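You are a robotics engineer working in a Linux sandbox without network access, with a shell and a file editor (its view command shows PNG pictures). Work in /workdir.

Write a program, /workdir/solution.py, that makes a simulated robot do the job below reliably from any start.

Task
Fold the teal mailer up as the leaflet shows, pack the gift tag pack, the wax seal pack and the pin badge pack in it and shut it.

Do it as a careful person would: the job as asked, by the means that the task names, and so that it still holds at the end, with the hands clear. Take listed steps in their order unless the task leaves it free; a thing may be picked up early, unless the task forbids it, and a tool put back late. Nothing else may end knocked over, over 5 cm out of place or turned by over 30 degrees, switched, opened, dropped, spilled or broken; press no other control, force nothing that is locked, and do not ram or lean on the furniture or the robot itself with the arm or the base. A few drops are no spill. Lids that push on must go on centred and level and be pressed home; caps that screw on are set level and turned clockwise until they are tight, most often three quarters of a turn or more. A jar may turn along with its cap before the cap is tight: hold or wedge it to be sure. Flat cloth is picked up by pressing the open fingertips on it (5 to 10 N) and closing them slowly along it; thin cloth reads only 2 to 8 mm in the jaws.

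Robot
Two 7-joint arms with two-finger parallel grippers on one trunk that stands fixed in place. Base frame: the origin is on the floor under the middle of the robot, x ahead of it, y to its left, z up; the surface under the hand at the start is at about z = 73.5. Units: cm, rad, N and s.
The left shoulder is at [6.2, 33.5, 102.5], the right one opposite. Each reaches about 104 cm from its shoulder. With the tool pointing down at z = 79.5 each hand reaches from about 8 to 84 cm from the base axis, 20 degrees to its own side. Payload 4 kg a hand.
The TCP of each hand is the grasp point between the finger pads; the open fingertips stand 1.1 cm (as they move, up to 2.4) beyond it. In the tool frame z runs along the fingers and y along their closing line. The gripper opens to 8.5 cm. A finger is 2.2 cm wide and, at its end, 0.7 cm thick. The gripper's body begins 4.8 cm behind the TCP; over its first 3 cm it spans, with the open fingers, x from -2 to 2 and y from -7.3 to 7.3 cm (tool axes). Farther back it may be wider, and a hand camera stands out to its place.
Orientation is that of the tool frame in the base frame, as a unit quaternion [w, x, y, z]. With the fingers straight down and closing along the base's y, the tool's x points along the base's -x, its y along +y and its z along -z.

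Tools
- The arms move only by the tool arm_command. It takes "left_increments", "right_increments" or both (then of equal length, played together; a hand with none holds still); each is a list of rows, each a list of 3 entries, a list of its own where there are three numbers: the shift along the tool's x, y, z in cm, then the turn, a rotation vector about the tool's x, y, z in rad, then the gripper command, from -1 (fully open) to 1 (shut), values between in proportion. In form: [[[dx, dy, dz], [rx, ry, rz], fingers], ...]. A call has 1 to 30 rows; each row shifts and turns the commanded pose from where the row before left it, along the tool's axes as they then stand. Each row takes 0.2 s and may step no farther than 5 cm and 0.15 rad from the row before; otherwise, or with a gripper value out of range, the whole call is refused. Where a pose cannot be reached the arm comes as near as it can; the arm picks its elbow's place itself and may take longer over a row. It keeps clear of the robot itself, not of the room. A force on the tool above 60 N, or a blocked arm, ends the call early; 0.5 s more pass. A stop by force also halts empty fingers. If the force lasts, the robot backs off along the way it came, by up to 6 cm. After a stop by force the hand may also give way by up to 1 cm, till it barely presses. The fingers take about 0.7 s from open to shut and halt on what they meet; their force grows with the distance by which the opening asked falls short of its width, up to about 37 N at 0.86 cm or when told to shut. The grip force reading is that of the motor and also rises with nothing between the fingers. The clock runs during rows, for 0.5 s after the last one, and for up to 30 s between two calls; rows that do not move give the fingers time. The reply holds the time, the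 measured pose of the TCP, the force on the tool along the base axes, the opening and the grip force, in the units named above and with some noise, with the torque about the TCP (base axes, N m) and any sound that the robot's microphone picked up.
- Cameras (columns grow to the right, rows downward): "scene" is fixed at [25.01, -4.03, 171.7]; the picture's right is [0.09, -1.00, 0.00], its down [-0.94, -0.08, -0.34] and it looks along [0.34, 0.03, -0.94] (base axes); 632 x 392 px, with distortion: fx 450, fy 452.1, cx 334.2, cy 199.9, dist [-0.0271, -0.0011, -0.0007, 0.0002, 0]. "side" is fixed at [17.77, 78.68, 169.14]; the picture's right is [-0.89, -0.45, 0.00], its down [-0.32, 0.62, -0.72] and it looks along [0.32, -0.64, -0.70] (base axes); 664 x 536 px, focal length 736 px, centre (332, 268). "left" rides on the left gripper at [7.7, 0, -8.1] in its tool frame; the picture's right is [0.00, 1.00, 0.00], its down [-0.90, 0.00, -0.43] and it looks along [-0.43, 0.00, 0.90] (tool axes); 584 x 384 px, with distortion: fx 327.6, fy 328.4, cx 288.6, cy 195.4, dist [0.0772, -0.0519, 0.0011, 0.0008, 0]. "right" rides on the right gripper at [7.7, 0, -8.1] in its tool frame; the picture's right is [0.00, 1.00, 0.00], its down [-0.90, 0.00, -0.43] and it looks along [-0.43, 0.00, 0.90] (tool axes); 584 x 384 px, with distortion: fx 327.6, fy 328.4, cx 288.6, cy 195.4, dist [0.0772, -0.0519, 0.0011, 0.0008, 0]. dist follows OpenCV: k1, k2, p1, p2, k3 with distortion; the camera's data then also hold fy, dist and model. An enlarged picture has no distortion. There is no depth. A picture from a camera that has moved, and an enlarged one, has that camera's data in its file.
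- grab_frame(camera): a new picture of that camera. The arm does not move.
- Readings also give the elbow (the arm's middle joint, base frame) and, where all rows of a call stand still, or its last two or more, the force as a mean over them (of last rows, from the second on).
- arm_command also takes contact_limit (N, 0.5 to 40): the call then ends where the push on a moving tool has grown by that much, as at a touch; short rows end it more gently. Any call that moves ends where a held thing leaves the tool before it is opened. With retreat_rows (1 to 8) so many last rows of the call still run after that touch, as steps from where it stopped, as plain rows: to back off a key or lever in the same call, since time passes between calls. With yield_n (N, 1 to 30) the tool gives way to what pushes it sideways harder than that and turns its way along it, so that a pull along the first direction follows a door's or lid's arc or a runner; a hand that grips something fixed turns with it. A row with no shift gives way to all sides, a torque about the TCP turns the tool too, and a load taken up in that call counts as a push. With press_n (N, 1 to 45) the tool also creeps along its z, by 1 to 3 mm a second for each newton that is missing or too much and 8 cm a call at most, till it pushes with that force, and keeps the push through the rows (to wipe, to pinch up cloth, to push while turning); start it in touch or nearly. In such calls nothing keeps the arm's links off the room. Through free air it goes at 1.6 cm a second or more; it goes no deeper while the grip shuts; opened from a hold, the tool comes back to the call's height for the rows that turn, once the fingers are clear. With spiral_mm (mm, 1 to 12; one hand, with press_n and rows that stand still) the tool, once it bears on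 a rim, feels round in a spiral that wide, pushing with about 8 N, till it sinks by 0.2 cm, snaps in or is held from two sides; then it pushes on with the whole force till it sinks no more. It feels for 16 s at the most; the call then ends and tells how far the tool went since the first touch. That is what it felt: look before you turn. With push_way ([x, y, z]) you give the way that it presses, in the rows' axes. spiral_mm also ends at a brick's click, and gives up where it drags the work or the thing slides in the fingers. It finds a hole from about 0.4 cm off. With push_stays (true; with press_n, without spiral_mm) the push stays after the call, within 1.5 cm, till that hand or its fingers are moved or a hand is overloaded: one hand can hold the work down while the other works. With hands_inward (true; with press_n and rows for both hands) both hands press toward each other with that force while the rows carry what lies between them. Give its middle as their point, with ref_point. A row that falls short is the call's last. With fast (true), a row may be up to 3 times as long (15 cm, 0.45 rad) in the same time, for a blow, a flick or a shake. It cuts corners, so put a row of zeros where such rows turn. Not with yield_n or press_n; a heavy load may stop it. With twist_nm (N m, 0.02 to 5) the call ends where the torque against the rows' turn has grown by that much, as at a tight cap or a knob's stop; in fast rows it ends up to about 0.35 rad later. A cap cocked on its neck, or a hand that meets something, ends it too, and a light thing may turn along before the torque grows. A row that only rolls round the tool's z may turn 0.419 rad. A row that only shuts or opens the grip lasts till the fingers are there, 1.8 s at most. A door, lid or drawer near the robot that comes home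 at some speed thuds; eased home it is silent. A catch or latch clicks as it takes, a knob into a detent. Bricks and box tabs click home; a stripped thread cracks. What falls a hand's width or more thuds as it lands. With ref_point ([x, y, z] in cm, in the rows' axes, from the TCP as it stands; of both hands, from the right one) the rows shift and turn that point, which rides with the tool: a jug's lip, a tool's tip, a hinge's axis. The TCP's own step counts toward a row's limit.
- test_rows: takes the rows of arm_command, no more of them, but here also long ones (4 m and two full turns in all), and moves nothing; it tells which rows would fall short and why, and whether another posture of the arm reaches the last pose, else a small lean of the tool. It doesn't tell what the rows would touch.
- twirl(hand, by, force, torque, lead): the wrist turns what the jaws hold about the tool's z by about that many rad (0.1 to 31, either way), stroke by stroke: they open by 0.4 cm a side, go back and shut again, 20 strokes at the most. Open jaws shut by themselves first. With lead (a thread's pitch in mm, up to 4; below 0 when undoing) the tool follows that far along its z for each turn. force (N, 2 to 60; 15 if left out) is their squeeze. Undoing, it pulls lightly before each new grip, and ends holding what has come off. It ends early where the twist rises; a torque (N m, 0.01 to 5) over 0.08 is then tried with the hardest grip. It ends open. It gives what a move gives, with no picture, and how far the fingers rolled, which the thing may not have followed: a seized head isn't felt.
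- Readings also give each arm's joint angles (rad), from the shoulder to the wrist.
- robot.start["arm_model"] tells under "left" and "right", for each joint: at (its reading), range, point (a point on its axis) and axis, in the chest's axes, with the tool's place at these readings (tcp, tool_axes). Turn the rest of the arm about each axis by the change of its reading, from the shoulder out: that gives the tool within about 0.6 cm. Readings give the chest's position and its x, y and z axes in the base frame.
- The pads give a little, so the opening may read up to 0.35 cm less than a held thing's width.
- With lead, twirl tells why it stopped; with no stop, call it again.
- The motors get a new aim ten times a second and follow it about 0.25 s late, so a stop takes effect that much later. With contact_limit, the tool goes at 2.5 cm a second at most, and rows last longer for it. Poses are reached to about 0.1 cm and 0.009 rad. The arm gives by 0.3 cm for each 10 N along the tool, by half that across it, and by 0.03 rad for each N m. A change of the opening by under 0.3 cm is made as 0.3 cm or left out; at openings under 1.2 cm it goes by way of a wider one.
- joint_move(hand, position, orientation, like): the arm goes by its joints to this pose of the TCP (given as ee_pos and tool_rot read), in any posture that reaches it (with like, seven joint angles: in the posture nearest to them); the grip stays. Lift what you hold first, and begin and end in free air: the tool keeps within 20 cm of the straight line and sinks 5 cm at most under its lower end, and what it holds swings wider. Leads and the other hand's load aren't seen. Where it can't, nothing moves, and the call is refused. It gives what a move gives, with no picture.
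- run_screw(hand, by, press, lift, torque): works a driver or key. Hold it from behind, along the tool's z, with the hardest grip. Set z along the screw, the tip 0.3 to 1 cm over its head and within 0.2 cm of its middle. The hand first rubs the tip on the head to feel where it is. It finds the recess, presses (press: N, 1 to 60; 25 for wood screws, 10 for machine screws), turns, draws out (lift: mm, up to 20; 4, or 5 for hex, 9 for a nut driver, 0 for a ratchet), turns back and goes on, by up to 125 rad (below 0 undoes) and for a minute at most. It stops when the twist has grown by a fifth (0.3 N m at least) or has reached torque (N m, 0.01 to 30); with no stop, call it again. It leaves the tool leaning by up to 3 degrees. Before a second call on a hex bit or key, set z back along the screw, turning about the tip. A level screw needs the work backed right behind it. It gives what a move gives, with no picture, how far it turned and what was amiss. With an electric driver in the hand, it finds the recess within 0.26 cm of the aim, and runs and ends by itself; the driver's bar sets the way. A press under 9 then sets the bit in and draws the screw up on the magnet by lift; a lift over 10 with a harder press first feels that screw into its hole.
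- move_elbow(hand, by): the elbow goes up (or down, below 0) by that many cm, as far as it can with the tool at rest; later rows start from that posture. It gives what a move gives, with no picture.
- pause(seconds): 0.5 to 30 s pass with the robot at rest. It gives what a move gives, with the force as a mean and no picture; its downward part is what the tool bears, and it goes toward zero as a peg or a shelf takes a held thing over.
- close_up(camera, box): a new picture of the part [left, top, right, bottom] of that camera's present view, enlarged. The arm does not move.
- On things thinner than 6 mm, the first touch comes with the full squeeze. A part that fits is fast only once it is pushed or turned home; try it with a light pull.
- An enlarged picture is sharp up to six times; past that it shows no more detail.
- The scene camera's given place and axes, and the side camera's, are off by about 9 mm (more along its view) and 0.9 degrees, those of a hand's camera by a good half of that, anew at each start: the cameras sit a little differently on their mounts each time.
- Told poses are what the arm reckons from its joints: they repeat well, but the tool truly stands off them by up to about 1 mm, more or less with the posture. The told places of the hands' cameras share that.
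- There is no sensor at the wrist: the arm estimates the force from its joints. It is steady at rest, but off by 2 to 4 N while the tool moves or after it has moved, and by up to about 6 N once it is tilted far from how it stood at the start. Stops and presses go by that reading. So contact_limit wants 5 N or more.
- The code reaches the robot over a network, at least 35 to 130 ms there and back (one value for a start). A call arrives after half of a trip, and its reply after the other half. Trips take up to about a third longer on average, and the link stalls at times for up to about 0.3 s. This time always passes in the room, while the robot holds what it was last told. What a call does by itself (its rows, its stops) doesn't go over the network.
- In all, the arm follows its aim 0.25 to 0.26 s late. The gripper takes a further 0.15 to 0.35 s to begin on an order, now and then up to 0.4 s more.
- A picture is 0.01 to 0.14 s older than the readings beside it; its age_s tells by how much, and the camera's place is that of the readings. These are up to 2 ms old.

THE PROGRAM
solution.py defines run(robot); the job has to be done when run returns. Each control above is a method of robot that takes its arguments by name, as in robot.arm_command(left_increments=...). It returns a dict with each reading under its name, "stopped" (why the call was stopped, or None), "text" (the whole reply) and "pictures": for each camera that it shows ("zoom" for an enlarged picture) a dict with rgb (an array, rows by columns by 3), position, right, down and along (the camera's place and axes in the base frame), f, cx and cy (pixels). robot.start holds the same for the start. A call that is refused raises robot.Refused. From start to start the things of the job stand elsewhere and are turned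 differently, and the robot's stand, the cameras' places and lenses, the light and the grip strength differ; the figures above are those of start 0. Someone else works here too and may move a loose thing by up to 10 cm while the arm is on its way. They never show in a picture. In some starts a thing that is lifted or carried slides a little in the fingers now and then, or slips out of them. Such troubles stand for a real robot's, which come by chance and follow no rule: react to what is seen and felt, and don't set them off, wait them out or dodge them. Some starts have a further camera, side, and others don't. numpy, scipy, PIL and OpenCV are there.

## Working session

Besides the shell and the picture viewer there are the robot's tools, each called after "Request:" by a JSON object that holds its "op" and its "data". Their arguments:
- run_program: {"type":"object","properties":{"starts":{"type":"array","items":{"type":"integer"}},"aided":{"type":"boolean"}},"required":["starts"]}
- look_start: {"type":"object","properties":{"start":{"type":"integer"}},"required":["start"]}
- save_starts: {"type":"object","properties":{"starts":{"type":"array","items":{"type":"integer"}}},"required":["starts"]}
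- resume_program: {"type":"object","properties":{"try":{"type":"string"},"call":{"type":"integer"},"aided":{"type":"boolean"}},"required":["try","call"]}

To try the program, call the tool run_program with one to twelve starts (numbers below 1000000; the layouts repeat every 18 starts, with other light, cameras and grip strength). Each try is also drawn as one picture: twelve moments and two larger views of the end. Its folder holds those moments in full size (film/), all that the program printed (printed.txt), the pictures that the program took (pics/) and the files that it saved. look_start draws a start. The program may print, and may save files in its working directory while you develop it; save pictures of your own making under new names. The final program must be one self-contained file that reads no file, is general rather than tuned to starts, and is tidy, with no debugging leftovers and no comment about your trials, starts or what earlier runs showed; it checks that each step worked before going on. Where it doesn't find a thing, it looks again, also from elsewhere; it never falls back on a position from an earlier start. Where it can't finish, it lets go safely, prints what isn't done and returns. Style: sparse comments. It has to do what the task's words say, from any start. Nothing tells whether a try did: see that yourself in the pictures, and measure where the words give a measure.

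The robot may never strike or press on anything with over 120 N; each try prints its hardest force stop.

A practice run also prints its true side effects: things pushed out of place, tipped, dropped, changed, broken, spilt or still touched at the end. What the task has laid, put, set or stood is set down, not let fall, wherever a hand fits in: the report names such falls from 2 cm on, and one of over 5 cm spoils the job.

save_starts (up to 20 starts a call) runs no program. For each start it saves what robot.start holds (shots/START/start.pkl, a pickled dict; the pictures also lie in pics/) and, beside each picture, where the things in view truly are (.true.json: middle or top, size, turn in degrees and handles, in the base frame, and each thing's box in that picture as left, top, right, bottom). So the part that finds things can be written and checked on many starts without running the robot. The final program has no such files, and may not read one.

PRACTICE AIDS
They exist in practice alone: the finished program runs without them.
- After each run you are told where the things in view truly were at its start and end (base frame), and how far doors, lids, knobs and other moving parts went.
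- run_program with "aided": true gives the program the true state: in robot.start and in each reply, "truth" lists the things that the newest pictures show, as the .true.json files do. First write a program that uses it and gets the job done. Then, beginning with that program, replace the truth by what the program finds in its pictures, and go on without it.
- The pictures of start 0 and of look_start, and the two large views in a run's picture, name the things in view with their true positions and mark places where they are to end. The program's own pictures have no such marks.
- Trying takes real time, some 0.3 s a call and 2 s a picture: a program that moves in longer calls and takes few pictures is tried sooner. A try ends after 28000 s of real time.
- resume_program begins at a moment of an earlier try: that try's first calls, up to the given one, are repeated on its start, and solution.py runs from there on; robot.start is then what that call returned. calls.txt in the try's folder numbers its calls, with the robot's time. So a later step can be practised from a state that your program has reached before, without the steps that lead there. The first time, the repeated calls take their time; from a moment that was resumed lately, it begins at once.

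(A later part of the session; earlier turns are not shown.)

```bash
cd /workdir; cat S dev/loc.py; wc -l dev/sim.py; ./S 018 9 230 | tail -75; nproc; free -g
```

```text
#!/bin/bash
# S run start [width]: compact log
sed -E 's/ q\[[^]]*\]//g; s/, 73\.[678]\]/]/; s/ t0 / /; s/ +/ /g; s/\. / /g; s/\.\]/]/g; /joints allow/d' /workdir/runs/$1_start$2/log.txt | cut -c1-${3:-150}
import sys,time,os; sys.path.insert(0,'/workdir/dev'); os.chdir('/tmp')
from sim import Sim
SIM=1
def load(*fs):
    for f in fs: exec(compile(open(f'/workdir/dev/{f}.py').read(),f,'exec'),globals())
load('core','dbg')
270 dev/sim.py
ready #2 t=18.1 box [49.4, -8.1] -5 |l e0.02,0.1 F[ 0 -1 -1] w8.51 |r e0.00,0.0 F[ 0 0 -1] w8.51
flat #10 t=25.6 box [49.4, -5.5] -2 
flat #17 t=32.0 box [49.4, -5.3] -1 
up #21 t=42.6 box [55.7, -5.7, 79.6] 2 t90 bw=90 fw=6 low=-10 |l e0.21,0.2 F[-4 2 26] w0.0 |r e0.09,0.6 F[-2 0 1] w0.0
down #22 t=45.7 box [51.1, -5.9, 77.3] 2 t37 bw=37 |l e0.20,0.3 F[-4 2 26] w0.0 |r e0.19,0.4 F[-0 -1 -0] w0.0
air #24 t=50.0 box [51.1, -5.9, 77.2] 2 t37 |l e0.12,0.4 F[-0 -3 -1] w0.0 |r e0.17,0.8 F[-0 0 -1] w7.56
lifted #27 t=50.0 box [51.1, -5.9, 77.2] 2 t37 
held #30 t=53.5 box [49.8, -5.9] 2 bw=34 |l e0.15,0.3 F[-1 -2 -0] w0.0 |r e0.00,0.0 F[-2 -1 31] w7.88
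over #31 t=58.4 box [49.8, -5.9] 2 bw=136 |l e0.30,0.7 F[ 5 -0 2] w0.0 |r e0.03,0.1 F[-2 -0 34] w7.92
hard #32 t=62.0 box [49.8, -5.9] 2 bw=151 lbe=-31 rbe=-31 |l e0.00,0.0 F[ 6 3 43] w0.0 |r e0.02,0.1 F[-2 -1 34] w7.88
eased #33 t=64.0 box [49.6, -5.9] 2 bw=149 lbe=-36 rbe=-36 |l e0.00,0.0 F[ 6 -2 4] w0.0
rest #34 t=68.9 box [49.6, -5.9] 2 lbe=-16 rbe=-16 |l e0.00,0.0 F[-2 -1 0] w0.0 |r e0.04,0.2 F[-3 -1 34] w7.92
back #37 t=68.9 box [49.6, -5.9] 2 lbe=-16 rbe=-16
over #39 t=77.1 box [51.3, -5.9] -2 bw=83 fw=123 rbe=-16 |l e0.21,0.3 F[-3 -1 -1] w0.0 |r e0.27,1.1 F[ 1 2 34] w7.88
hard #40 t=80.6 box [51.3, -5.9] -2 bw=83 fw=150 lfe=-28 rbe=-16 rfe=-28 |l e0.00,0.0 F[-9 9 42] w0.0 |r e0.24,1.2 F[ 1 2 34] w7.92
eased #41 t=82.6 box [51.3, -5.9] -2 bw=83 fw=146 lfe=-26 rbe=-16 rfe=-26 |l e0.00,0.0 F[-1 1 6] w0.0
rest #42 t=85.0 box [51.3, -5.9] -2 bw=83 fw=83 lfe=-12 rbe=-16 rfe=-12 |l e0.00,0.0 F[ 2 0 -1] w0.0 |r e0.25,1.0 F[ 1 2 34] w7.92
front #45 t=85.0 box [51.3, -5.9] -2 bw=83 fw=83 lfe=-12 rbe=-16 rfe=-12
pinched #48 t=93.4 box [51.3, -5.9] -2 fw=89 lbe=-16 lfe=172 rbe=-16 rfe=-12 |l e0.20,0.6 F[ 3 -2 -2] w0.76 |r e0.27,1.0 F[ 0 2 34] w7.92
ear #49 t=95.8 box [51.3, -5.9] -2 lfe=90 rbe=-16 rfe=-12 |l e0.14,0.2 F[ 0 -0 -2] w5.04 |r e0.27,1.0 F[ 0 2 35] w7.92
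lf #52 t=95.8 box [51.3, -5.9] -2 lfe=90 rbe=-16 rfe=-12
pinched #55 t=102.9 box [51.2, -5.9] -1 bw=82 lbe=170 lfe=90 rbe=-16 rfe=-12 |l e0.11,0.2 F[-2 1 0] w1.84 |r e0.25,0.7 F[-0 2 34] w7.96
ear #56 t=105.3 box [51.2, -5.9] -1 lbe=90 lfe=90 rbe=-16 rfe=-12 |l e0.12,0.2 F[-1 -1 0] w5.0 |r e0.24,0.7 F[-1 2 34] w7.92
lb #59 t=105.3 box [51.2, -5.9] -1 lbe=90 lfe=90 rbe=-16 rfe=-12
pinched #67 t=119.8 box [51.2, -5.9] -1 bw=83 lbe=90 lfe=90 rbe=170 |l e0.06,0.0 F[-4 3 35] w7.92 |r e0.06,0.5 F[-0 0 -2] w1.93
ear #68 t=122.2 box [51.2, -5.9] -1 lbe=90 lfe=90 rbe=89 rfe=-12 |l e0.06,0.2 F[-4 3 35] w7.92 |r e0.10,0.4 F[ 1 0 -2] w5.0
rb #71 t=122.2 box [51.2, -5.9] -1 lbe=90 lfe=90 rbe=89 rfe=-12
pinched #74 t=128.8 box [51.2, -5.9] -1 fw=87 lbe=90 lfe=90 rbe=89 rfe=172 |l e0.06,0.2 F[-5 2 35] w7.92 |r e0.15,0.2 F[ 2 2 -1] w0.92
ear #75 t=131.2 box [51.2, -5.9] -1 lbe=90 lfe=90 rbe=89 rfe=91 |l e0.06,0.2 F[-4 2 35] w7.92 |r e0.11,0.4 F[ 1 1 -1] w5.04
rf #78 t=131.2 box [51.2, -5.9] -1 lbe=90 lfe=90 rbe=89 rfe=91
slid #90 t=144.8 box [45.8, -6.0] -6 bw=77 fw=81 lbe=90 lfe=90 rbe=89 rfe=91 |l e0.00,0.0 F[ 0 7 30] w0.0 |r e0.04,0.2 F[ 0 0 -2] w0.0
below #91 t=147.1 box [45.8, -6.0] -6 bw=77 fw=81 lbe=90 lfe=90 rbe=89 rfe=91 |l e0.00,0.2 F[ 1 6 30] w0.0 |r e0.52,0.7 F[-4 -7 12] w0.0
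curled #92 t=150.3 box [45.9, -6.0] -6 bw=76 fw=78 lbe=90 lfe=90 rbe=110 rfe=116 riw=32 row=95 rwt=60 |l e0.06,0.2 F[-2 0 3] w0.0 |r e0.00,0.0 F[-2 -0 3] w0.0
rest #93 t=152.9 box [45.9, -6.0] -6 bw=76 fw=76 lbe=90 lfe=90 rbe=89 rfe=91 riw=19 rwt=31 |l e0.09,0.3 F[-2 0 3] w0.0 |r e0.25,0.1 F[ 0 1 -1] w0.0
curled #96 t=152.9 box [45.9, -6.0] -6 bw=76 fw=76 lbe=90 lfe=90 rbe=89 rfe=91 riw=19 rwt=31
up #98 t=158.0 box [45.9, -6.0] -6 bw=76 fw=76 lbe=90 lfe=90 rbe=89 rfe=91 riw=22 row=78 rwt=40 |l e0.09,0.3 F[-1 -1 2] w0.0 |r e0.21,0.3 F[ 1 1 -1] w8.48
(8, 7.8) #99 t=159.2 box [45.9, -6.0] -6 bw=76 fw=76 lbe=90 lfe=90 rbe=89 rfe=91 riw=30 row=78 rwt=53 |r e0.17,0.3 F[2 1 1] w5.69
(6.4, 7.6) #100 t=160.4 box [45.9, -6.0] -6 bw=76 fw=76 lbe=90 lfe=90 rbe=93 rfe=93 riw=30 row=89 rwt=52 |r e0.23,0.4 F[-0 -1 0] w5.4
(5.2, 7.2) #101 t=162.1 box [45.9, -6.0] -6 bw=76 fw=76 lbe=90 lfe=90 rbe=99 rfe=99 riw=32 row=92 rwt=55 |r e0.27,0.3 F[0 1 1] w5.4
(5.1, 5.8) #102 t=163.6 box [45.9, -6.0] -6 bw=76 fw=76 lbe=90 lfe=90 rbe=101 rfe=101 riw=49 row=92 rwt=57 |r e0.23,0.4 F[-1 2 2] w5.04
(5.8, 4.3) #103 t=164.7 box [45.9, -6.0] -6 bw=76 fw=76 lbe=90 lfe=90 rbe=98 rfe=98 riw=83 row=92 rwt=47 |r e0.14,0.5 F[0 1 5] w4.03
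(6.9, 3.2) #104 t=166.7 box [45.9, -6.0] -6 bw=76 fw=76 lbe=90 lfe=90 rbe=90 rfe=90 riw=105 row=90 rwt=40 |r e0.34,0.7 F[-2 1 11] w3.04
(7.9, 2.9) #105 t=167.8 box [45.9, -6.0] -6 bw=77 fw=77 lbe=90 lfe=90 rbe=89 rfe=89 riw=109 row=89 rwt=39 |r e0.68,1.2 F[-2 6 15] w2.84
(8.3, 2.9) #106 t=168.8 box [45.9, -6.1] -6 bw=77 fw=77 lbe=90 lfe=90 rbe=89 rfe=89 riw=111 row=89 rwt=38 |r e0.76,0.7 F[-2 7 13] w2.75
(8.65, 2.9) #107 t=169.8 box [45.9, -6.1] -6 bw=77 fw=77 lbe=90 lfe=90 rbe=89 rfe=89 riw=112 row=89 rwt=38 |r e0.78,0.6 F[-2 8 14] w2.68
open #108 t=171.5 box [45.9, -6.6] -6 bw=78 fw=78 lbe=89 lfe=90 rbe=89 rfe=89 riw=63 row=50 rwt=31 |l e0.12,0.2 F[ 0 -1 4] w0.0 |r e0.33,0.2 F[ 0 -0 -1] w2.95
locked #111 t=171.5 box [45.9, -6.6] -6 bw=78 fw=78 lbe=89 lfe=90 rbe=89 rfe=89 riw=62 row=50 rwt=31
slid #121 t=183.8 box [44.8, -6.5] -2 bw=77 fw=78 lbe=89 lfe=90 rbe=89 rfe=89 riw=71 row=39 rwt=36 |l e0.07,0.3 F[ 2 -1 1] w0.0 |r e0.00,0.0 F[-0 -4 31] w0.0
below #122 t=186.0 box [44.8, -6.6] -2 bw=77 fw=78 lbe=89 rbe=89 rfe=89 riw=71 row=39 rwt=35 |l e0.00,0.0 F[-2 2 4] w0.0 |r e0.09,0.3 F[-2 -1 6] w0.0
curled #123 t=188.9 box [44.9, -6.6] -2 bw=77 fw=78 lbe=89 lfe=90 rbe=89 rfe=89 riw=71 row=39 |l e0.07,0.3 F[ 0 -2 2] w0.0 |r e0.14,0.3 F[-1 -2 6] w0.0
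rest #124 t=191.5 box [44.9, -6.6] -2 bw=77 fw=78 lbe=89 lfe=90 rbe=89 rfe=89 riw=71 row=39 rwt=35 |l e0.13,0.3 F[-3 -1 1] w0.0 |r e0.14,0.3 F[-1 -2 6] w0.0
curled #127 t=191.5 box [44.9, -6.6] -2 bw=77 fw=78 lbe=89 lfe=90 rbe=89 rfe=89 riw=71 row=39 rwt=35
up #129 t=196.6 box [44.9, -6.6] -2 bw=77 fw=78 lbe=89 lfe=90 rbe=89 rfe=89 riw=71 row=40 |l e0.10,0.4 F[-1 0 -1] w8.48 |r e0.14,0.3 F[-1 -1 5] w0.0
(8, 7.8) #130 t=197.7 box [44.9, -6.6] -2 bw=77 fw=78 lbe=89 lfe=90 rbe=89 rfe=89 riw=71 row=40 |l e0.06,0.4 F[-2 0 -1] w5.69
(6.4, 7.6) #131 t=199.4 box [44.9, -6.6] -2 bw=77 fw=78 lbe=89 lfe=90 rbe=89 rfe=89 riw=71 row=40 |l e0.06,0.4 F[-2 0 -0] w5.36
(5.2, 7.2) #132 t=200.4 box [44.9, -6.6] -2 bw=77 fw=78 lbe=89 lfe=90 rbe=89 rfe=89 riw=71 row=40 |l e0.10,0.4 F[-2 0 -0] w5.36
(5.1, 5.8) #133 t=201.3 box [44.9, -6.6] -2 bw=77 fw=78 lbe=89 lfe=90 rbe=89 rfe=89 riw=71 row=40 |l e0.09,0.4 F[-1 -0 -0] w4.97
(5.8, 4.3) #134 t=202.5 box [44.9, -6.6] -2 bw=77 fw=78 lbe=89 lfe=90 rbe=89 rfe=89 riw=71 row=40 |l e0.05,0.3 F[-0 -1 0] w3.96
(6.9, 3.2) #135 t=203.7 box [44.9, -6.6] -2 bw=77 fw=78 lbe=90 lfe=90 rbe=89 rfe=89 riw=71 row=40 |l e0.07,0.2 F[-1 1 -1] w2.68
(7.9, 2.9) #136 t=205.2 box [44.9, -6.6] -2 bw=77 fw=78 lbe=90 lfe=90 rbe=89 rfe=89 riw=71 row=40 |l e0.07,0.4 F[-0 1 -2] w1.57
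(8.3, 2.9) #137 t=206.1 box [44.9, -6.6] -2 bw=77 fw=78 lbe=90 lfe=90 rbe=89 rfe=89 riw=71 row=40 |l e0.04,0.4 F[-0 -1 -1] w1.15
(8.65, 2.9) #138 t=207.1 box [44.9, -6.6] -2 bw=77 fw=78 lbe=90 lfe=90 rbe=89 rfe=89 riw=71 row=40 |l e0.13,0.3 F[-0 -0 -0] w0.72
open #139 t=208.9 box [44.9, -6.6] -2 bw=77 fw=78 lbe=90 lfe=90 rbe=89 rfe=89 riw=71 row=40 rwt=35 |l e0.07,0.3 F[-1 2 -0] w3.04 |r e0.13,0.3 F[-1 -1 5] w0.0
locked #142 t=208.9 box [44.9, -6.6] -2 bw=77 fw=78 lbe=90 lfe=90 rbe=89 rfe=89 riw=71 row=40 rwt=35
2
               total        used        free      shared  buff/cache   available
Mem:               3           0           3           0           0           3
Swap:              0           0           0
```

```bash
cd /workdir; ./S 018 8 200 | tail -62; ls runs/018_start9 runs/018_start9/*/ | head -150
```

```text
flat #17 t=17.0 box [44.1, -1.7] 1 
up #21 t=27.4 box [50.4, -1.9, 79.6] 3 t89 bw=89 fw=8 low=-12 |l e0.22,0.4 F[-0 2 24] w0.0 |r e0.05,0.5 F[-4 1 -1] w0.0
down #22 t=31.1 box [45.8, -2.1, 77.3] 3 t37 bw=37 |l e0.19,0.3 F[-2 2 25] w0.0 |r e0.12,0.4 F[ 0 1 -2] w0.0
air #24 t=36.3 box [45.7, -2.1, 77.2] 3 t37 |l e0.09,0.4 F[ 0 -1 -2] w0.0 |r e0.04,0.3 F[ 2 -2 0] w7.51
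lifted #27 t=36.3 box [45.7, -2.1, 77.2] 3 t37 
held #30 t=39.9 box [44.4, -2.2] 3 bw=34 |l e0.13,0.3 F[ 0 -2 -1] w0.0 |r e0.00,0.0 F[ 0 -2 31] w7.79
over #31 t=44.9 box [44.4, -2.2] 3 bw=136 |l e0.36,0.3 F[4 1 2] w0.0 |r e0.04,0.2 F[-0 -2 35] w7.89
hard #32 t=48.4 box [44.4, -2.2] 3 bw=151 lbe=-33 rbe=-33 |l e0.00,0.0 F[ 2 4 42] w0.0 |r e0.05,0.3 F[ 0 -2 35] w7.89
eased #33 t=50.4 box [44.4, -2.2] 3 bw=150 lbe=-37 rbe=-37 |l e0.00,0.0 F[ 5 -2 5] w0.0
rest #34 t=55.2 box [44.4, -2.2] 3 lbe=-17 rbe=-17 |l e0.00,0.0 F[ 0 -1 -2] w0.0 |r e0.06,0.3 F[-1 -2 36] w7.89
back #37 t=55.2 box [44.4, -2.2] 3 lbe=-17 rbe=-17
over #39 t=64.0 box [45.7, -2.1] 0 bw=83 fw=126 rbe=-17 |l e0.16,0.3 F[-3 -0 0] w0.0 |r e0.22,1.2 F[ 3 0 34] w7.85
hard #40 t=67.6 box [45.7, -2.1] 0 bw=83 fw=151 lfe=-31 rbe=-17 rfe=-31 |l e0.00,0.0 F[-7 8 41] w0.0 |r e0.19,1.3 F[ 3 0 34] w7.85
eased #41 t=69.5 box [45.7, -2.1] 0 bw=83 fw=147 lfe=-28 rbe=-17 rfe=-28 |l e0.00,0.0 F[-1 -1 6] w0.0
rest #42 t=72.7 box [45.7, -2.1] 0 bw=83 fw=84 lfe=-14 rbe=-17 rfe=-14 |l e0.00,0.0 F[ 1 -2 -1] w0.0 |r e0.21,1.1 F[ 3 0 34] w7.89
front #45 t=72.7 box [45.7, -2.1] 0 bw=83 fw=84 lfe=-14 rbe=-17 rfe=-14
pinched #48 t=80.9 box [45.7, -2.1] 0 fw=86 lbe=-17 lfe=172 rbe=-17 rfe=-14 |l e0.08,0.3 F[ 1 -2 -0] w0.95 |r e0.21,1.0 F[ 2 0 34] w7.89
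ear #49 t=83.3 box [45.7, -2.1] 0 lfe=90 rbe=-17 rfe=-14 |l e0.10,0.1 F[-0 -1 -1] w5.0 |r e0.21,1.0 F[ 2 0 35] w7.89
lf #52 t=83.3 box [45.7, -2.1] 0 lfe=90 rbe=-17 rfe=-14
pinched #55 t=90.3 box [45.6, -2.1] 0 bw=82 lbe=170 lfe=90 rbe=-17 rfe=-14 |l e0.04,0.3 F[ 0 -2 -0] w1.87 |r e0.21,0.8 F[ 2 -0 34] w7.89
ear #56 t=92.9 box [45.6, -2.1] 0 lbe=90 lfe=90 rbe=-17 rfe=-14 |l e0.10,0.3 F[ 0 -2 -1] w5.03 |r e0.20,0.8 F[ 2 -0 34] w7.89
lb #59 t=92.9 box [45.6, -2.1] 0 lbe=90 lfe=90 rbe=-17 rfe=-14
pinched #67 t=106.4 box [45.6, -2.1] 0 bw=83 lbe=90 lfe=90 rbe=170 |l e0.04,0.1 F[-2 1 35] w7.89 |r e0.09,0.1 F[ 2 -4 -2] w1.84
ear #68 t=108.8 box [45.6, -2.1] 0 lbe=90 lfe=90 rbe=89 rfe=-14 |l e0.04,0.1 F[-2 1 35] w7.89 |r e0.14,0.4 F[ 4 -1 -3] w5.0
rb #71 t=108.8 box [45.6, -2.1] 0 lbe=90 lfe=90 rbe=89 rfe=-14
pinched #74 t=115.5 box [45.6, -2.1] 0 fw=89 lbe=90 lfe=90 rbe=89 rfe=172 |l e0.04,0.2 F[-2 0 35] w7.89 |r e0.29,0.2 F[ 3 1 -0] w0.82
ear #75 t=117.8 box [45.6, -2.1] 0 lbe=90 lfe=90 rbe=89 rfe=90 |l e0.04,0.2 F[-2 1 35] w7.92 |r e0.08,0.3 F[ 0 -0 -3] w5.07
rf #78 t=117.8 box [45.6, -2.1] 0 lbe=90 lfe=90 rbe=89 rfe=90
slid #90 t=130.3 box [40.0, -2.3] -5 bw=78 fw=82 lbe=90 lfe=90 rbe=89 rfe=90 |l e0.00,0.0 F[ 1 5 31] w0.0 |r e0.05,0.3 F[ 2 -2 -2] w0.0
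below #91 t=132.6 box [40.0, -2.3] -5 bw=78 fw=82 lbe=90 lfe=90 rbe=89 rfe=90 |l e0.00,0.1 F[ 2 5 29] w0.0 |r e0.57,0.6 F[ -1 -11 16] w0.0
curled #92 t=135.8 box [40.1, -2.2] -5 bw=77 fw=81 lbe=90 lfe=90 rbe=106 rfe=116 riw=30 row=94 rwt=64 |l e0.12,0.2 F[-2 1 3] w0.0 |r e0.00,0.0 F[ 1 -2 5] w0.0
rest #93 t=138.3 box [40.2, -2.2] -5 bw=77 fw=79 lbe=90 lfe=90 rbe=89 rfe=90 riw=18 rwt=32 |l e0.13,0.1 F[-2 0 2] w0.0 |r e0.27,0.4 F[ 2 -0 -1] w0.0
curled #96 t=138.3 box [40.2, -2.2] -5 bw=77 fw=79 lbe=90 lfe=90 rbe=89 rfe=90 riw=18 rwt=32
up #98 t=143.3 box [40.2, -2.3] -5 bw=77 fw=79 lbe=90 lfe=90 rbe=89 rfe=90 riw=21 row=78 rwt=42 |l e0.12,0.2 F[-2 -1 1] w0.0 |r e0.20,0.4 F[ 0 -2 -0] w8.43
(8, 7.8) #99 t=144.5 box [40.2, -2.3] -5 bw=77 fw=79 lbe=90 lfe=90 rbe=89 rfe=90 riw=26 row=83 rwt=49 |r e0.23,0.1 F[ 1 -2 0] w5.75
(6.4, 7.6) #100 t=146.1 box [40.2, -2.3] -5 bw=77 fw=79 lbe=90 lfe=90 rbe=96 rfe=95 riw=26 row=91 rwt=50 |r e0.25,0.3 F[ 0 -2 -1] w5.47
(5.2, 7.2) #101 t=147.1 box [40.2, -2.2] -5 bw=77 fw=79 lbe=90 lfe=90 rbe=99 rfe=101 riw=29 row=92 rwt=55 |r e0.21,0.4 F[ 1 -3 -1] w5.47
(5.1, 5.8) #102 t=148.5 box [40.2, -2.2] -5 bw=78 fw=79 lbe=90 lfe=90 rbe=98 rfe=97 riw=45 row=91 rwt=62 |r e0.21,0.4 F[ 1 -1 1] w5.0
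(5.8, 4.3) #103 t=149.7 box [40.2, -2.2] -5 bw=78 fw=79 lbe=90 lfe=90 rbe=96 rfe=97 riw=79 row=92 rwt=54 |r e0.16,0.4 F[-0 0 3] w3.94
(6.9, 3.2) #104 t=150.8 box [40.2, -2.3] -5 bw=78 fw=79 lbe=90 lfe=90 rbe=93 rfe=93 riw=99 row=90 rwt=50 |r e0.30,0.4 F[-2 2 10] w2.79
(7.9, 2.9) #105 t=152.4 box [40.2, -2.3] -5 bw=78 fw=79 lbe=90 lfe=90 rbe=89 rfe=89 riw=111 row=89 rwt=48 |r e0.42,0.3 F[-1 4 10] w2.21
(8.3, 2.9) #106 t=153.8 box [40.2, -2.3] -5 bw=79 fw=80 lbe=90 lfe=90 rbe=89 rfe=89 riw=114 row=90 rwt=48 |r e0.45,0.2 F[-0 5 7] w2.01
(8.65, 2.9) #107 t=154.8 box [40.2, -2.4] -5 bw=80 fw=80 lbe=90 lfe=90 rbe=90 rfe=89 riw=114 row=90 rwt=49 |r e0.37,0.2 F[-0 6 7] w1.87
open #108 t=156.5 box [40.1, -2.6] -5 bw=80 fw=80 lbe=90 lfe=90 rbe=88 rfe=88 riw=64 row=50 rwt=32 |l e0.09,0.2 F[-2 -1 3] w0.0 |r e0.23,0.3 F[ 1 1 -2] w3.03
locked #111 t=156.5 box [40.1, -2.6] -5 bw=80 fw=80 lbe=90 lfe=90 rbe=88 rfe=88 riw=64 row=50 rwt=32
slid #121 t=169.3 box [39.1, -2.6] 0 bw=80 fw=80 lbe=90 lfe=90 rbe=88 rfe=88 riw=72 row=39 rwt=36 |l e0.02,0.2 F[ 0 -1 -1] w0.0 |r e0.00,0.0 F[ 2 -5 31] w0.0
below #122 t=171.3 box [39.1, -2.5] 0 bw=80 fw=80 lbe=90 rbe=88 rfe=88 riw=71 row=38 rwt=35 |l e0.00,0.0 F[0 0 4] w0.0 |r e0.11,0.3 F[ 1 -3 3] w0.0
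curled #123 t=175.0 box [39.3, -3.0] 0 bw=79 fw=80 lbe=89 lfe=90 rbe=88 rfe=88 riw=73 row=41 |l e0.09,0.1 F[-0 -0 0] w0.0 |r e0.18,0.3 F[ 2 -2 3] w0.0
rest #124 t=178.3 box [39.3, -2.9] 0 bw=79 fw=80 lbe=89 lfe=90 rbe=88 rfe=88 riw=73 row=41 rwt=37 |l e0.05,0.1 F[ 0 -1 -1] w0.0 |r e0.16,0.3 F[ 2 -2 2] w0.0
curled #127 t=178.3 box [39.3, -2.9] 0 bw=79 fw=80 lbe=89 lfe=90 rbe=88 rfe=88 riw=73 row=41 rwt=37
up #129 t=183.4 box [39.3, -2.9] 0 bw=79 fw=80 lbe=89 lfe=90 rbe=88 rfe=88 riw=73 row=41 |l e0.06,0.1 F[-1 0 0] w8.4 |r e0.15,0.3 F[ 2 -2 3] w0.0
(8, 7.8) #130 t=184.5 box [39.3, -2.9] 0 bw=79 fw=80 lbe=89 lfe=90 rbe=88 rfe=88 riw=73 row=41 |l e0.04,0.2 F[-1 0 -0] w5.68
(6.4, 7.6) #131 t=186.2 box [39.3, -2.9] 0 bw=79 fw=80 lbe=89 lfe=90 rbe=88 rfe=88 riw=73 row=41 |l e0.07,0.2 F[-1 -0 0] w5.41
(5.2, 7.2) #132 t=187.1 box [39.3, -2.9] 0 bw=79 fw=80 lbe=89 lfe=90 rbe=88 rfe=88 riw=73 row=41 |l e0.11,0.3 F[-1 -0 0] w5.41
(5.1, 5.8) #133 t=188.6 box [39.3, -2.9] 0 bw=79 fw=80 lbe=89 lfe=90 rbe=88 rfe=88 riw=73 row=41 |l e0.07,0.3 F[-1 -1 -1] w5.0
(5.8, 4.3) #134 t=189.7 box [39.3, -2.9] 0 bw=79 fw=80 lbe=89 lfe=90 rbe=88 rfe=88 riw=73 row=41 |l e0.05,0.2 F[-0 -0 -0] w4.01
(6.9, 3.2) #135 t=190.9 box [39.3, -2.9] 0 bw=79 fw=80 lbe=89 lfe=90 rbe=88 rfe=88 riw=73 row=41 |l e0.06,0.3 F[-1 0 0] w2.58
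(7.9, 2.9) #136 t=192.3 box [39.3, -2.9] 0 bw=79 fw=80 lbe=89 lfe=90 rbe=88 rfe=88 riw=73 row=41 |l e0.06,0.3 F[-1 1 1] w1.6
(8.3, 2.9) #137 t=193.8 box [39.3, -2.9] 0 bw=79 fw=80 lbe=89 lfe=90 rbe=88 rfe=88 riw=73 row=41 |l e0.08,0.3 F[-1 0 0] w1.19
(8.65, 2.9) #138 t=195.2 box [39.3, -2.9] 0 bw=79 fw=80 lbe=89 lfe=90 rbe=88 rfe=88 riw=73 row=41 |l e0.06,0.3 F[-0 -0 1] w0.61
open #139 t=197.0 box [39.2, -2.9] 0 bw=79 fw=80 lbe=89 lfe=90 rbe=88 rfe=88 riw=73 row=41 rwt=37 |l e0.07,0.3 F[-0 -0 0] w2.99 |r e0.13,0.2 F[ 2 -1 2] w0.0
locked #142 t=197.0 box [39.2, -2.9] 0 bw=79 fw=80 lbe=89 lfe=90 rbe=88 rfe=88 riw=73 row=41 rwt=37
runs/018_start9:
back_left.pkl
back_left.png
back_right.pkl
back_right.png
back_scene.pkl
back_scene.png
calls.txt
calls_full.txt
curled-1_left.pkl
curled-1_left.png
curled-1_right.pkl
curled-1_right.png
curled-1_scene.pkl
curled-1_scene.png
curled1_left.pkl
curled1_left.png
curled1_right.pkl
curled1_right.png
curled1_scene.pkl
curled1_scene.png
dragged_left.pkl
dragged_left.png
dragged_right.pkl
dragged_right.png
dragged_scene.pkl
dragged_scene.png
film
film.png
front_left.pkl
front_left.png
front_right.pkl
front_right.png
front_scene.pkl
front_scene.png
lb_left.pkl
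lb_left.png
lb_right.pkl
lb_right.png
lb_scene.pkl
lb_scene.png
lf_left.pkl
lf_left.png
lf_right.pkl
lf_right.png
lf_scene.pkl
lf_scene.png
lifted_left.pkl
lifted_left.png
lifted_right.pkl
lifted_right.png
lifted_scene.pkl
lifted_scene.png
locked-1_left.pkl
locked-1_left.png
locked-1_right.pkl
locked-1_right.png
locked-1_scene.pkl
locked-1_scene.png
locked1_left.pkl
locked1_left.png
locked1_right.pkl
locked1_right.png
locked1_scene.pkl
locked1_scene.png
log.txt
pics
printed.txt
rb_left.pkl
rb_left.png
rb_right.pkl
rb_right.png
rb_scene.pkl
rb_scene.png
ready_scene.pkl
ready_scene.png
rf_left.pkl
rf_left.png
rf_right.pkl
rf_right.png
rf_scene.pkl
rf_scene.png
slid-1_left.pkl
slid-1_left.png
slid-1_right.pkl
slid-1_right.png
slid-1_scene.pkl
slid-1_scene.png
slid1_left.pkl
slid1_left.png
slid1_right.pkl
slid1_right.png
slid1_scene.pkl
slid1_scene.png
solution.py

runs/018_start9/film/:
00_0s.png
01_26s.png
02_38s.png
03_62s.png
04_77s.png
05_96s.png
06_112s.png
07_131s.png
08_145s.png
09_172s.png
10_184s.png
11_209s.png

runs/018_start9/pics/:
000_left.json
000_left.png
000_right.json
000_right.png
000_scene.json
000_scene.png
000_side.json
000_side.png
004_scene.json
004_scene.png
010_left.json
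010_left.png
011_right.json
011_right.png
012_scene.json
012_scene.png
018_left.json
018_left.png
019_right.json
019_right.png
020_scene.json
020_scene.png
030_left.json
030_left.png
031_right.json
031_right.png
032_scene.json
032_scene.png
035_scene.json
035_scene.png
042_left.json
042_left.png
043_right.json
043_right.png
044_scene.json
044_scene.png
052_left.json
052_left.png
053_right.json
```

```bash
cd /workdir; grep -n "^#" runs/018_start9/calls_full.txt | sed -n 76,125p | cut -c1-260; awk '/^#91 /,/^#93 /' runs/018_start9/calls_full.txt | cut -c1-400 | grep -v truth; cat runs/018_start9/printed.txt | cut -c1-400| head -30
```

```text
1081:#76 grab_frame taken
1082:#77 grab_frame taken
1083:#78 grab_frame taken
1084:#79 grab_frame taken
1085:#80 arm_command t: 132.2
1106:#81 arm_command t: 134.2
1126:#82 arm_command t: 135.6
1147:#83 arm_command t: 138.2
1168:#84 arm_command t: 139.6
1191:#85 arm_command t: 142.1
1214:#86 arm_command t: 143.6
1234:#87 arm_command t: 144.8
1257:#88 grab_frame taken
1258:#89 grab_frame taken
1259:#90 grab_frame taken
1260:#91 arm_command t: 147.1
1281:#92 arm_command t: 150.3
1303:#93 arm_command t: 152.9
1324:#94 grab_frame taken
1325:#95 grab_frame taken
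1326:#96 grab_frame taken
1327:#97 arm_command t: 156.5
1348:#98 arm_command t: 158.0
1369:#99 arm_command t: 159.2
1390:#100 arm_command t: 160.4
1411:#101 arm_command t: 162.1
1432:#102 arm_command t: 163.6
1453:#103 arm_command t: 164.7
1474:#104 arm_command t: 166.7
1495:#105 arm_command t: 167.8
1516:#106 arm_command t: 168.8
1537:#107 arm_command t: 169.8
1558:#108 arm_command t: 171.5
1579:#109 grab_frame taken
1580:#110 grab_frame taken
1581:#111 grab_frame taken
1582:#112 arm_command t: 172.6
1603:#113 arm_command t: 175.8
1625:#114 arm_command t: 177.3
1647:#115 arm_command t: 178.7
1671:#116 arm_command t: 181.2
1695:#117 arm_command t: 182.6
1716:#118 arm_command t: 183.8
1740:#119 grab_frame taken
1741:#120 grab_frame taken
1742:#121 grab_frame taken
1743:#122 arm_command t: 186.0
1765:#123 arm_command t: 188.9
1786:#124 arm_command t: 191.5
1807:#125 grab_frame taken
#91 arm_command t: 147.1
left_ee_pos: [45.29, -2.93, 76.31]
left_tool_rot: [-0.21, -0.668, 0.679, -0.221]
left_force: [0.6, 6.4, 29.9]
left_still pressing with: 30
left_torque: [0.09, 0.02, 0.06]
left_width: 0.0
left_gripper_force: 20.3
left_joint angles: [-0.009, 0.981, -0.668, 1.904, -0.267, 0.14, 1.51]
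left_elbow: [40.7, 34.01, 126.21]
right_ee_pos: [38.47, -29.03, 72.75]
right_tool_rot: [-0.234, 0.694, 0.626, 0.267]
right_force: [-4.0, -7.1, 11.6]
right_torque: [-0.28, -0.62, -0.36]
right_width: 0.0
right_gripper_force: 23.1
right_joint angles: [-0.939, 1.077, -0.604, 2.175, -0.407, 0.332, 2.407]
right_elbow: [27.3, -63.1, 122.69]
right joints allow a turn about the tool's z of: [6.283, -2.269]
chest position: [-0.06, 0.02, 102.47]
chest axes: [[1.0, 0.0, 0.0007], [0.0, 1.0, -0.0001], [-0.0007, 0.0001, 1.0]]
#92 arm_command t: 150.3
left_ee_pos: [45.31, -2.9, 76.36]
left_tool_rot: [-0.21, -0.668, 0.679, -0.221]
left_force: [-1.8, 0.4, 2.9]
left_torque: [0.23, -0.02, 0.01]
left_width: 0.0
left_gripper_force: 21.2
left_joint angles: [-0.009, 0.979, -0.668, 1.904, -0.264, 0.14, 1.506]
left_elbow: [40.71, 33.99, 126.29]
right_ee_pos: [44.89, -13.14, 82.67]
right_tool_rot: [-0.244, 0.685, 0.63, 0.271]
right_force: [-2.2, -0.3, 3.4]
right_torque: [-0.28, -0.22, -0.35]
right_width: 0.0
right_gripper_force: 21.3
right_joint angles: [-0.559, 0.864, -0.773, 2.105, -0.609, 0.325, 2.079]
right_elbow: [32.48, -50.39, 130.1]
right joints allow a turn about the tool's z of: [5.76, -2.793]
chest position: [-0.02, 0.01, 102.47]
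chest axes: [[1.0, 0.0001, 0.0002], [-0.0001, 1.0, 0.0], [-0.0002, 0.0, 1.0]]
stops so far: 1, the hardest at 62 N
stopped in row 12 (right hand): the force on the tool passed its limit at 62 N (the readings are from after the stop); the commanded pose is now the measured one
#93 arm_command t: 152.9
```

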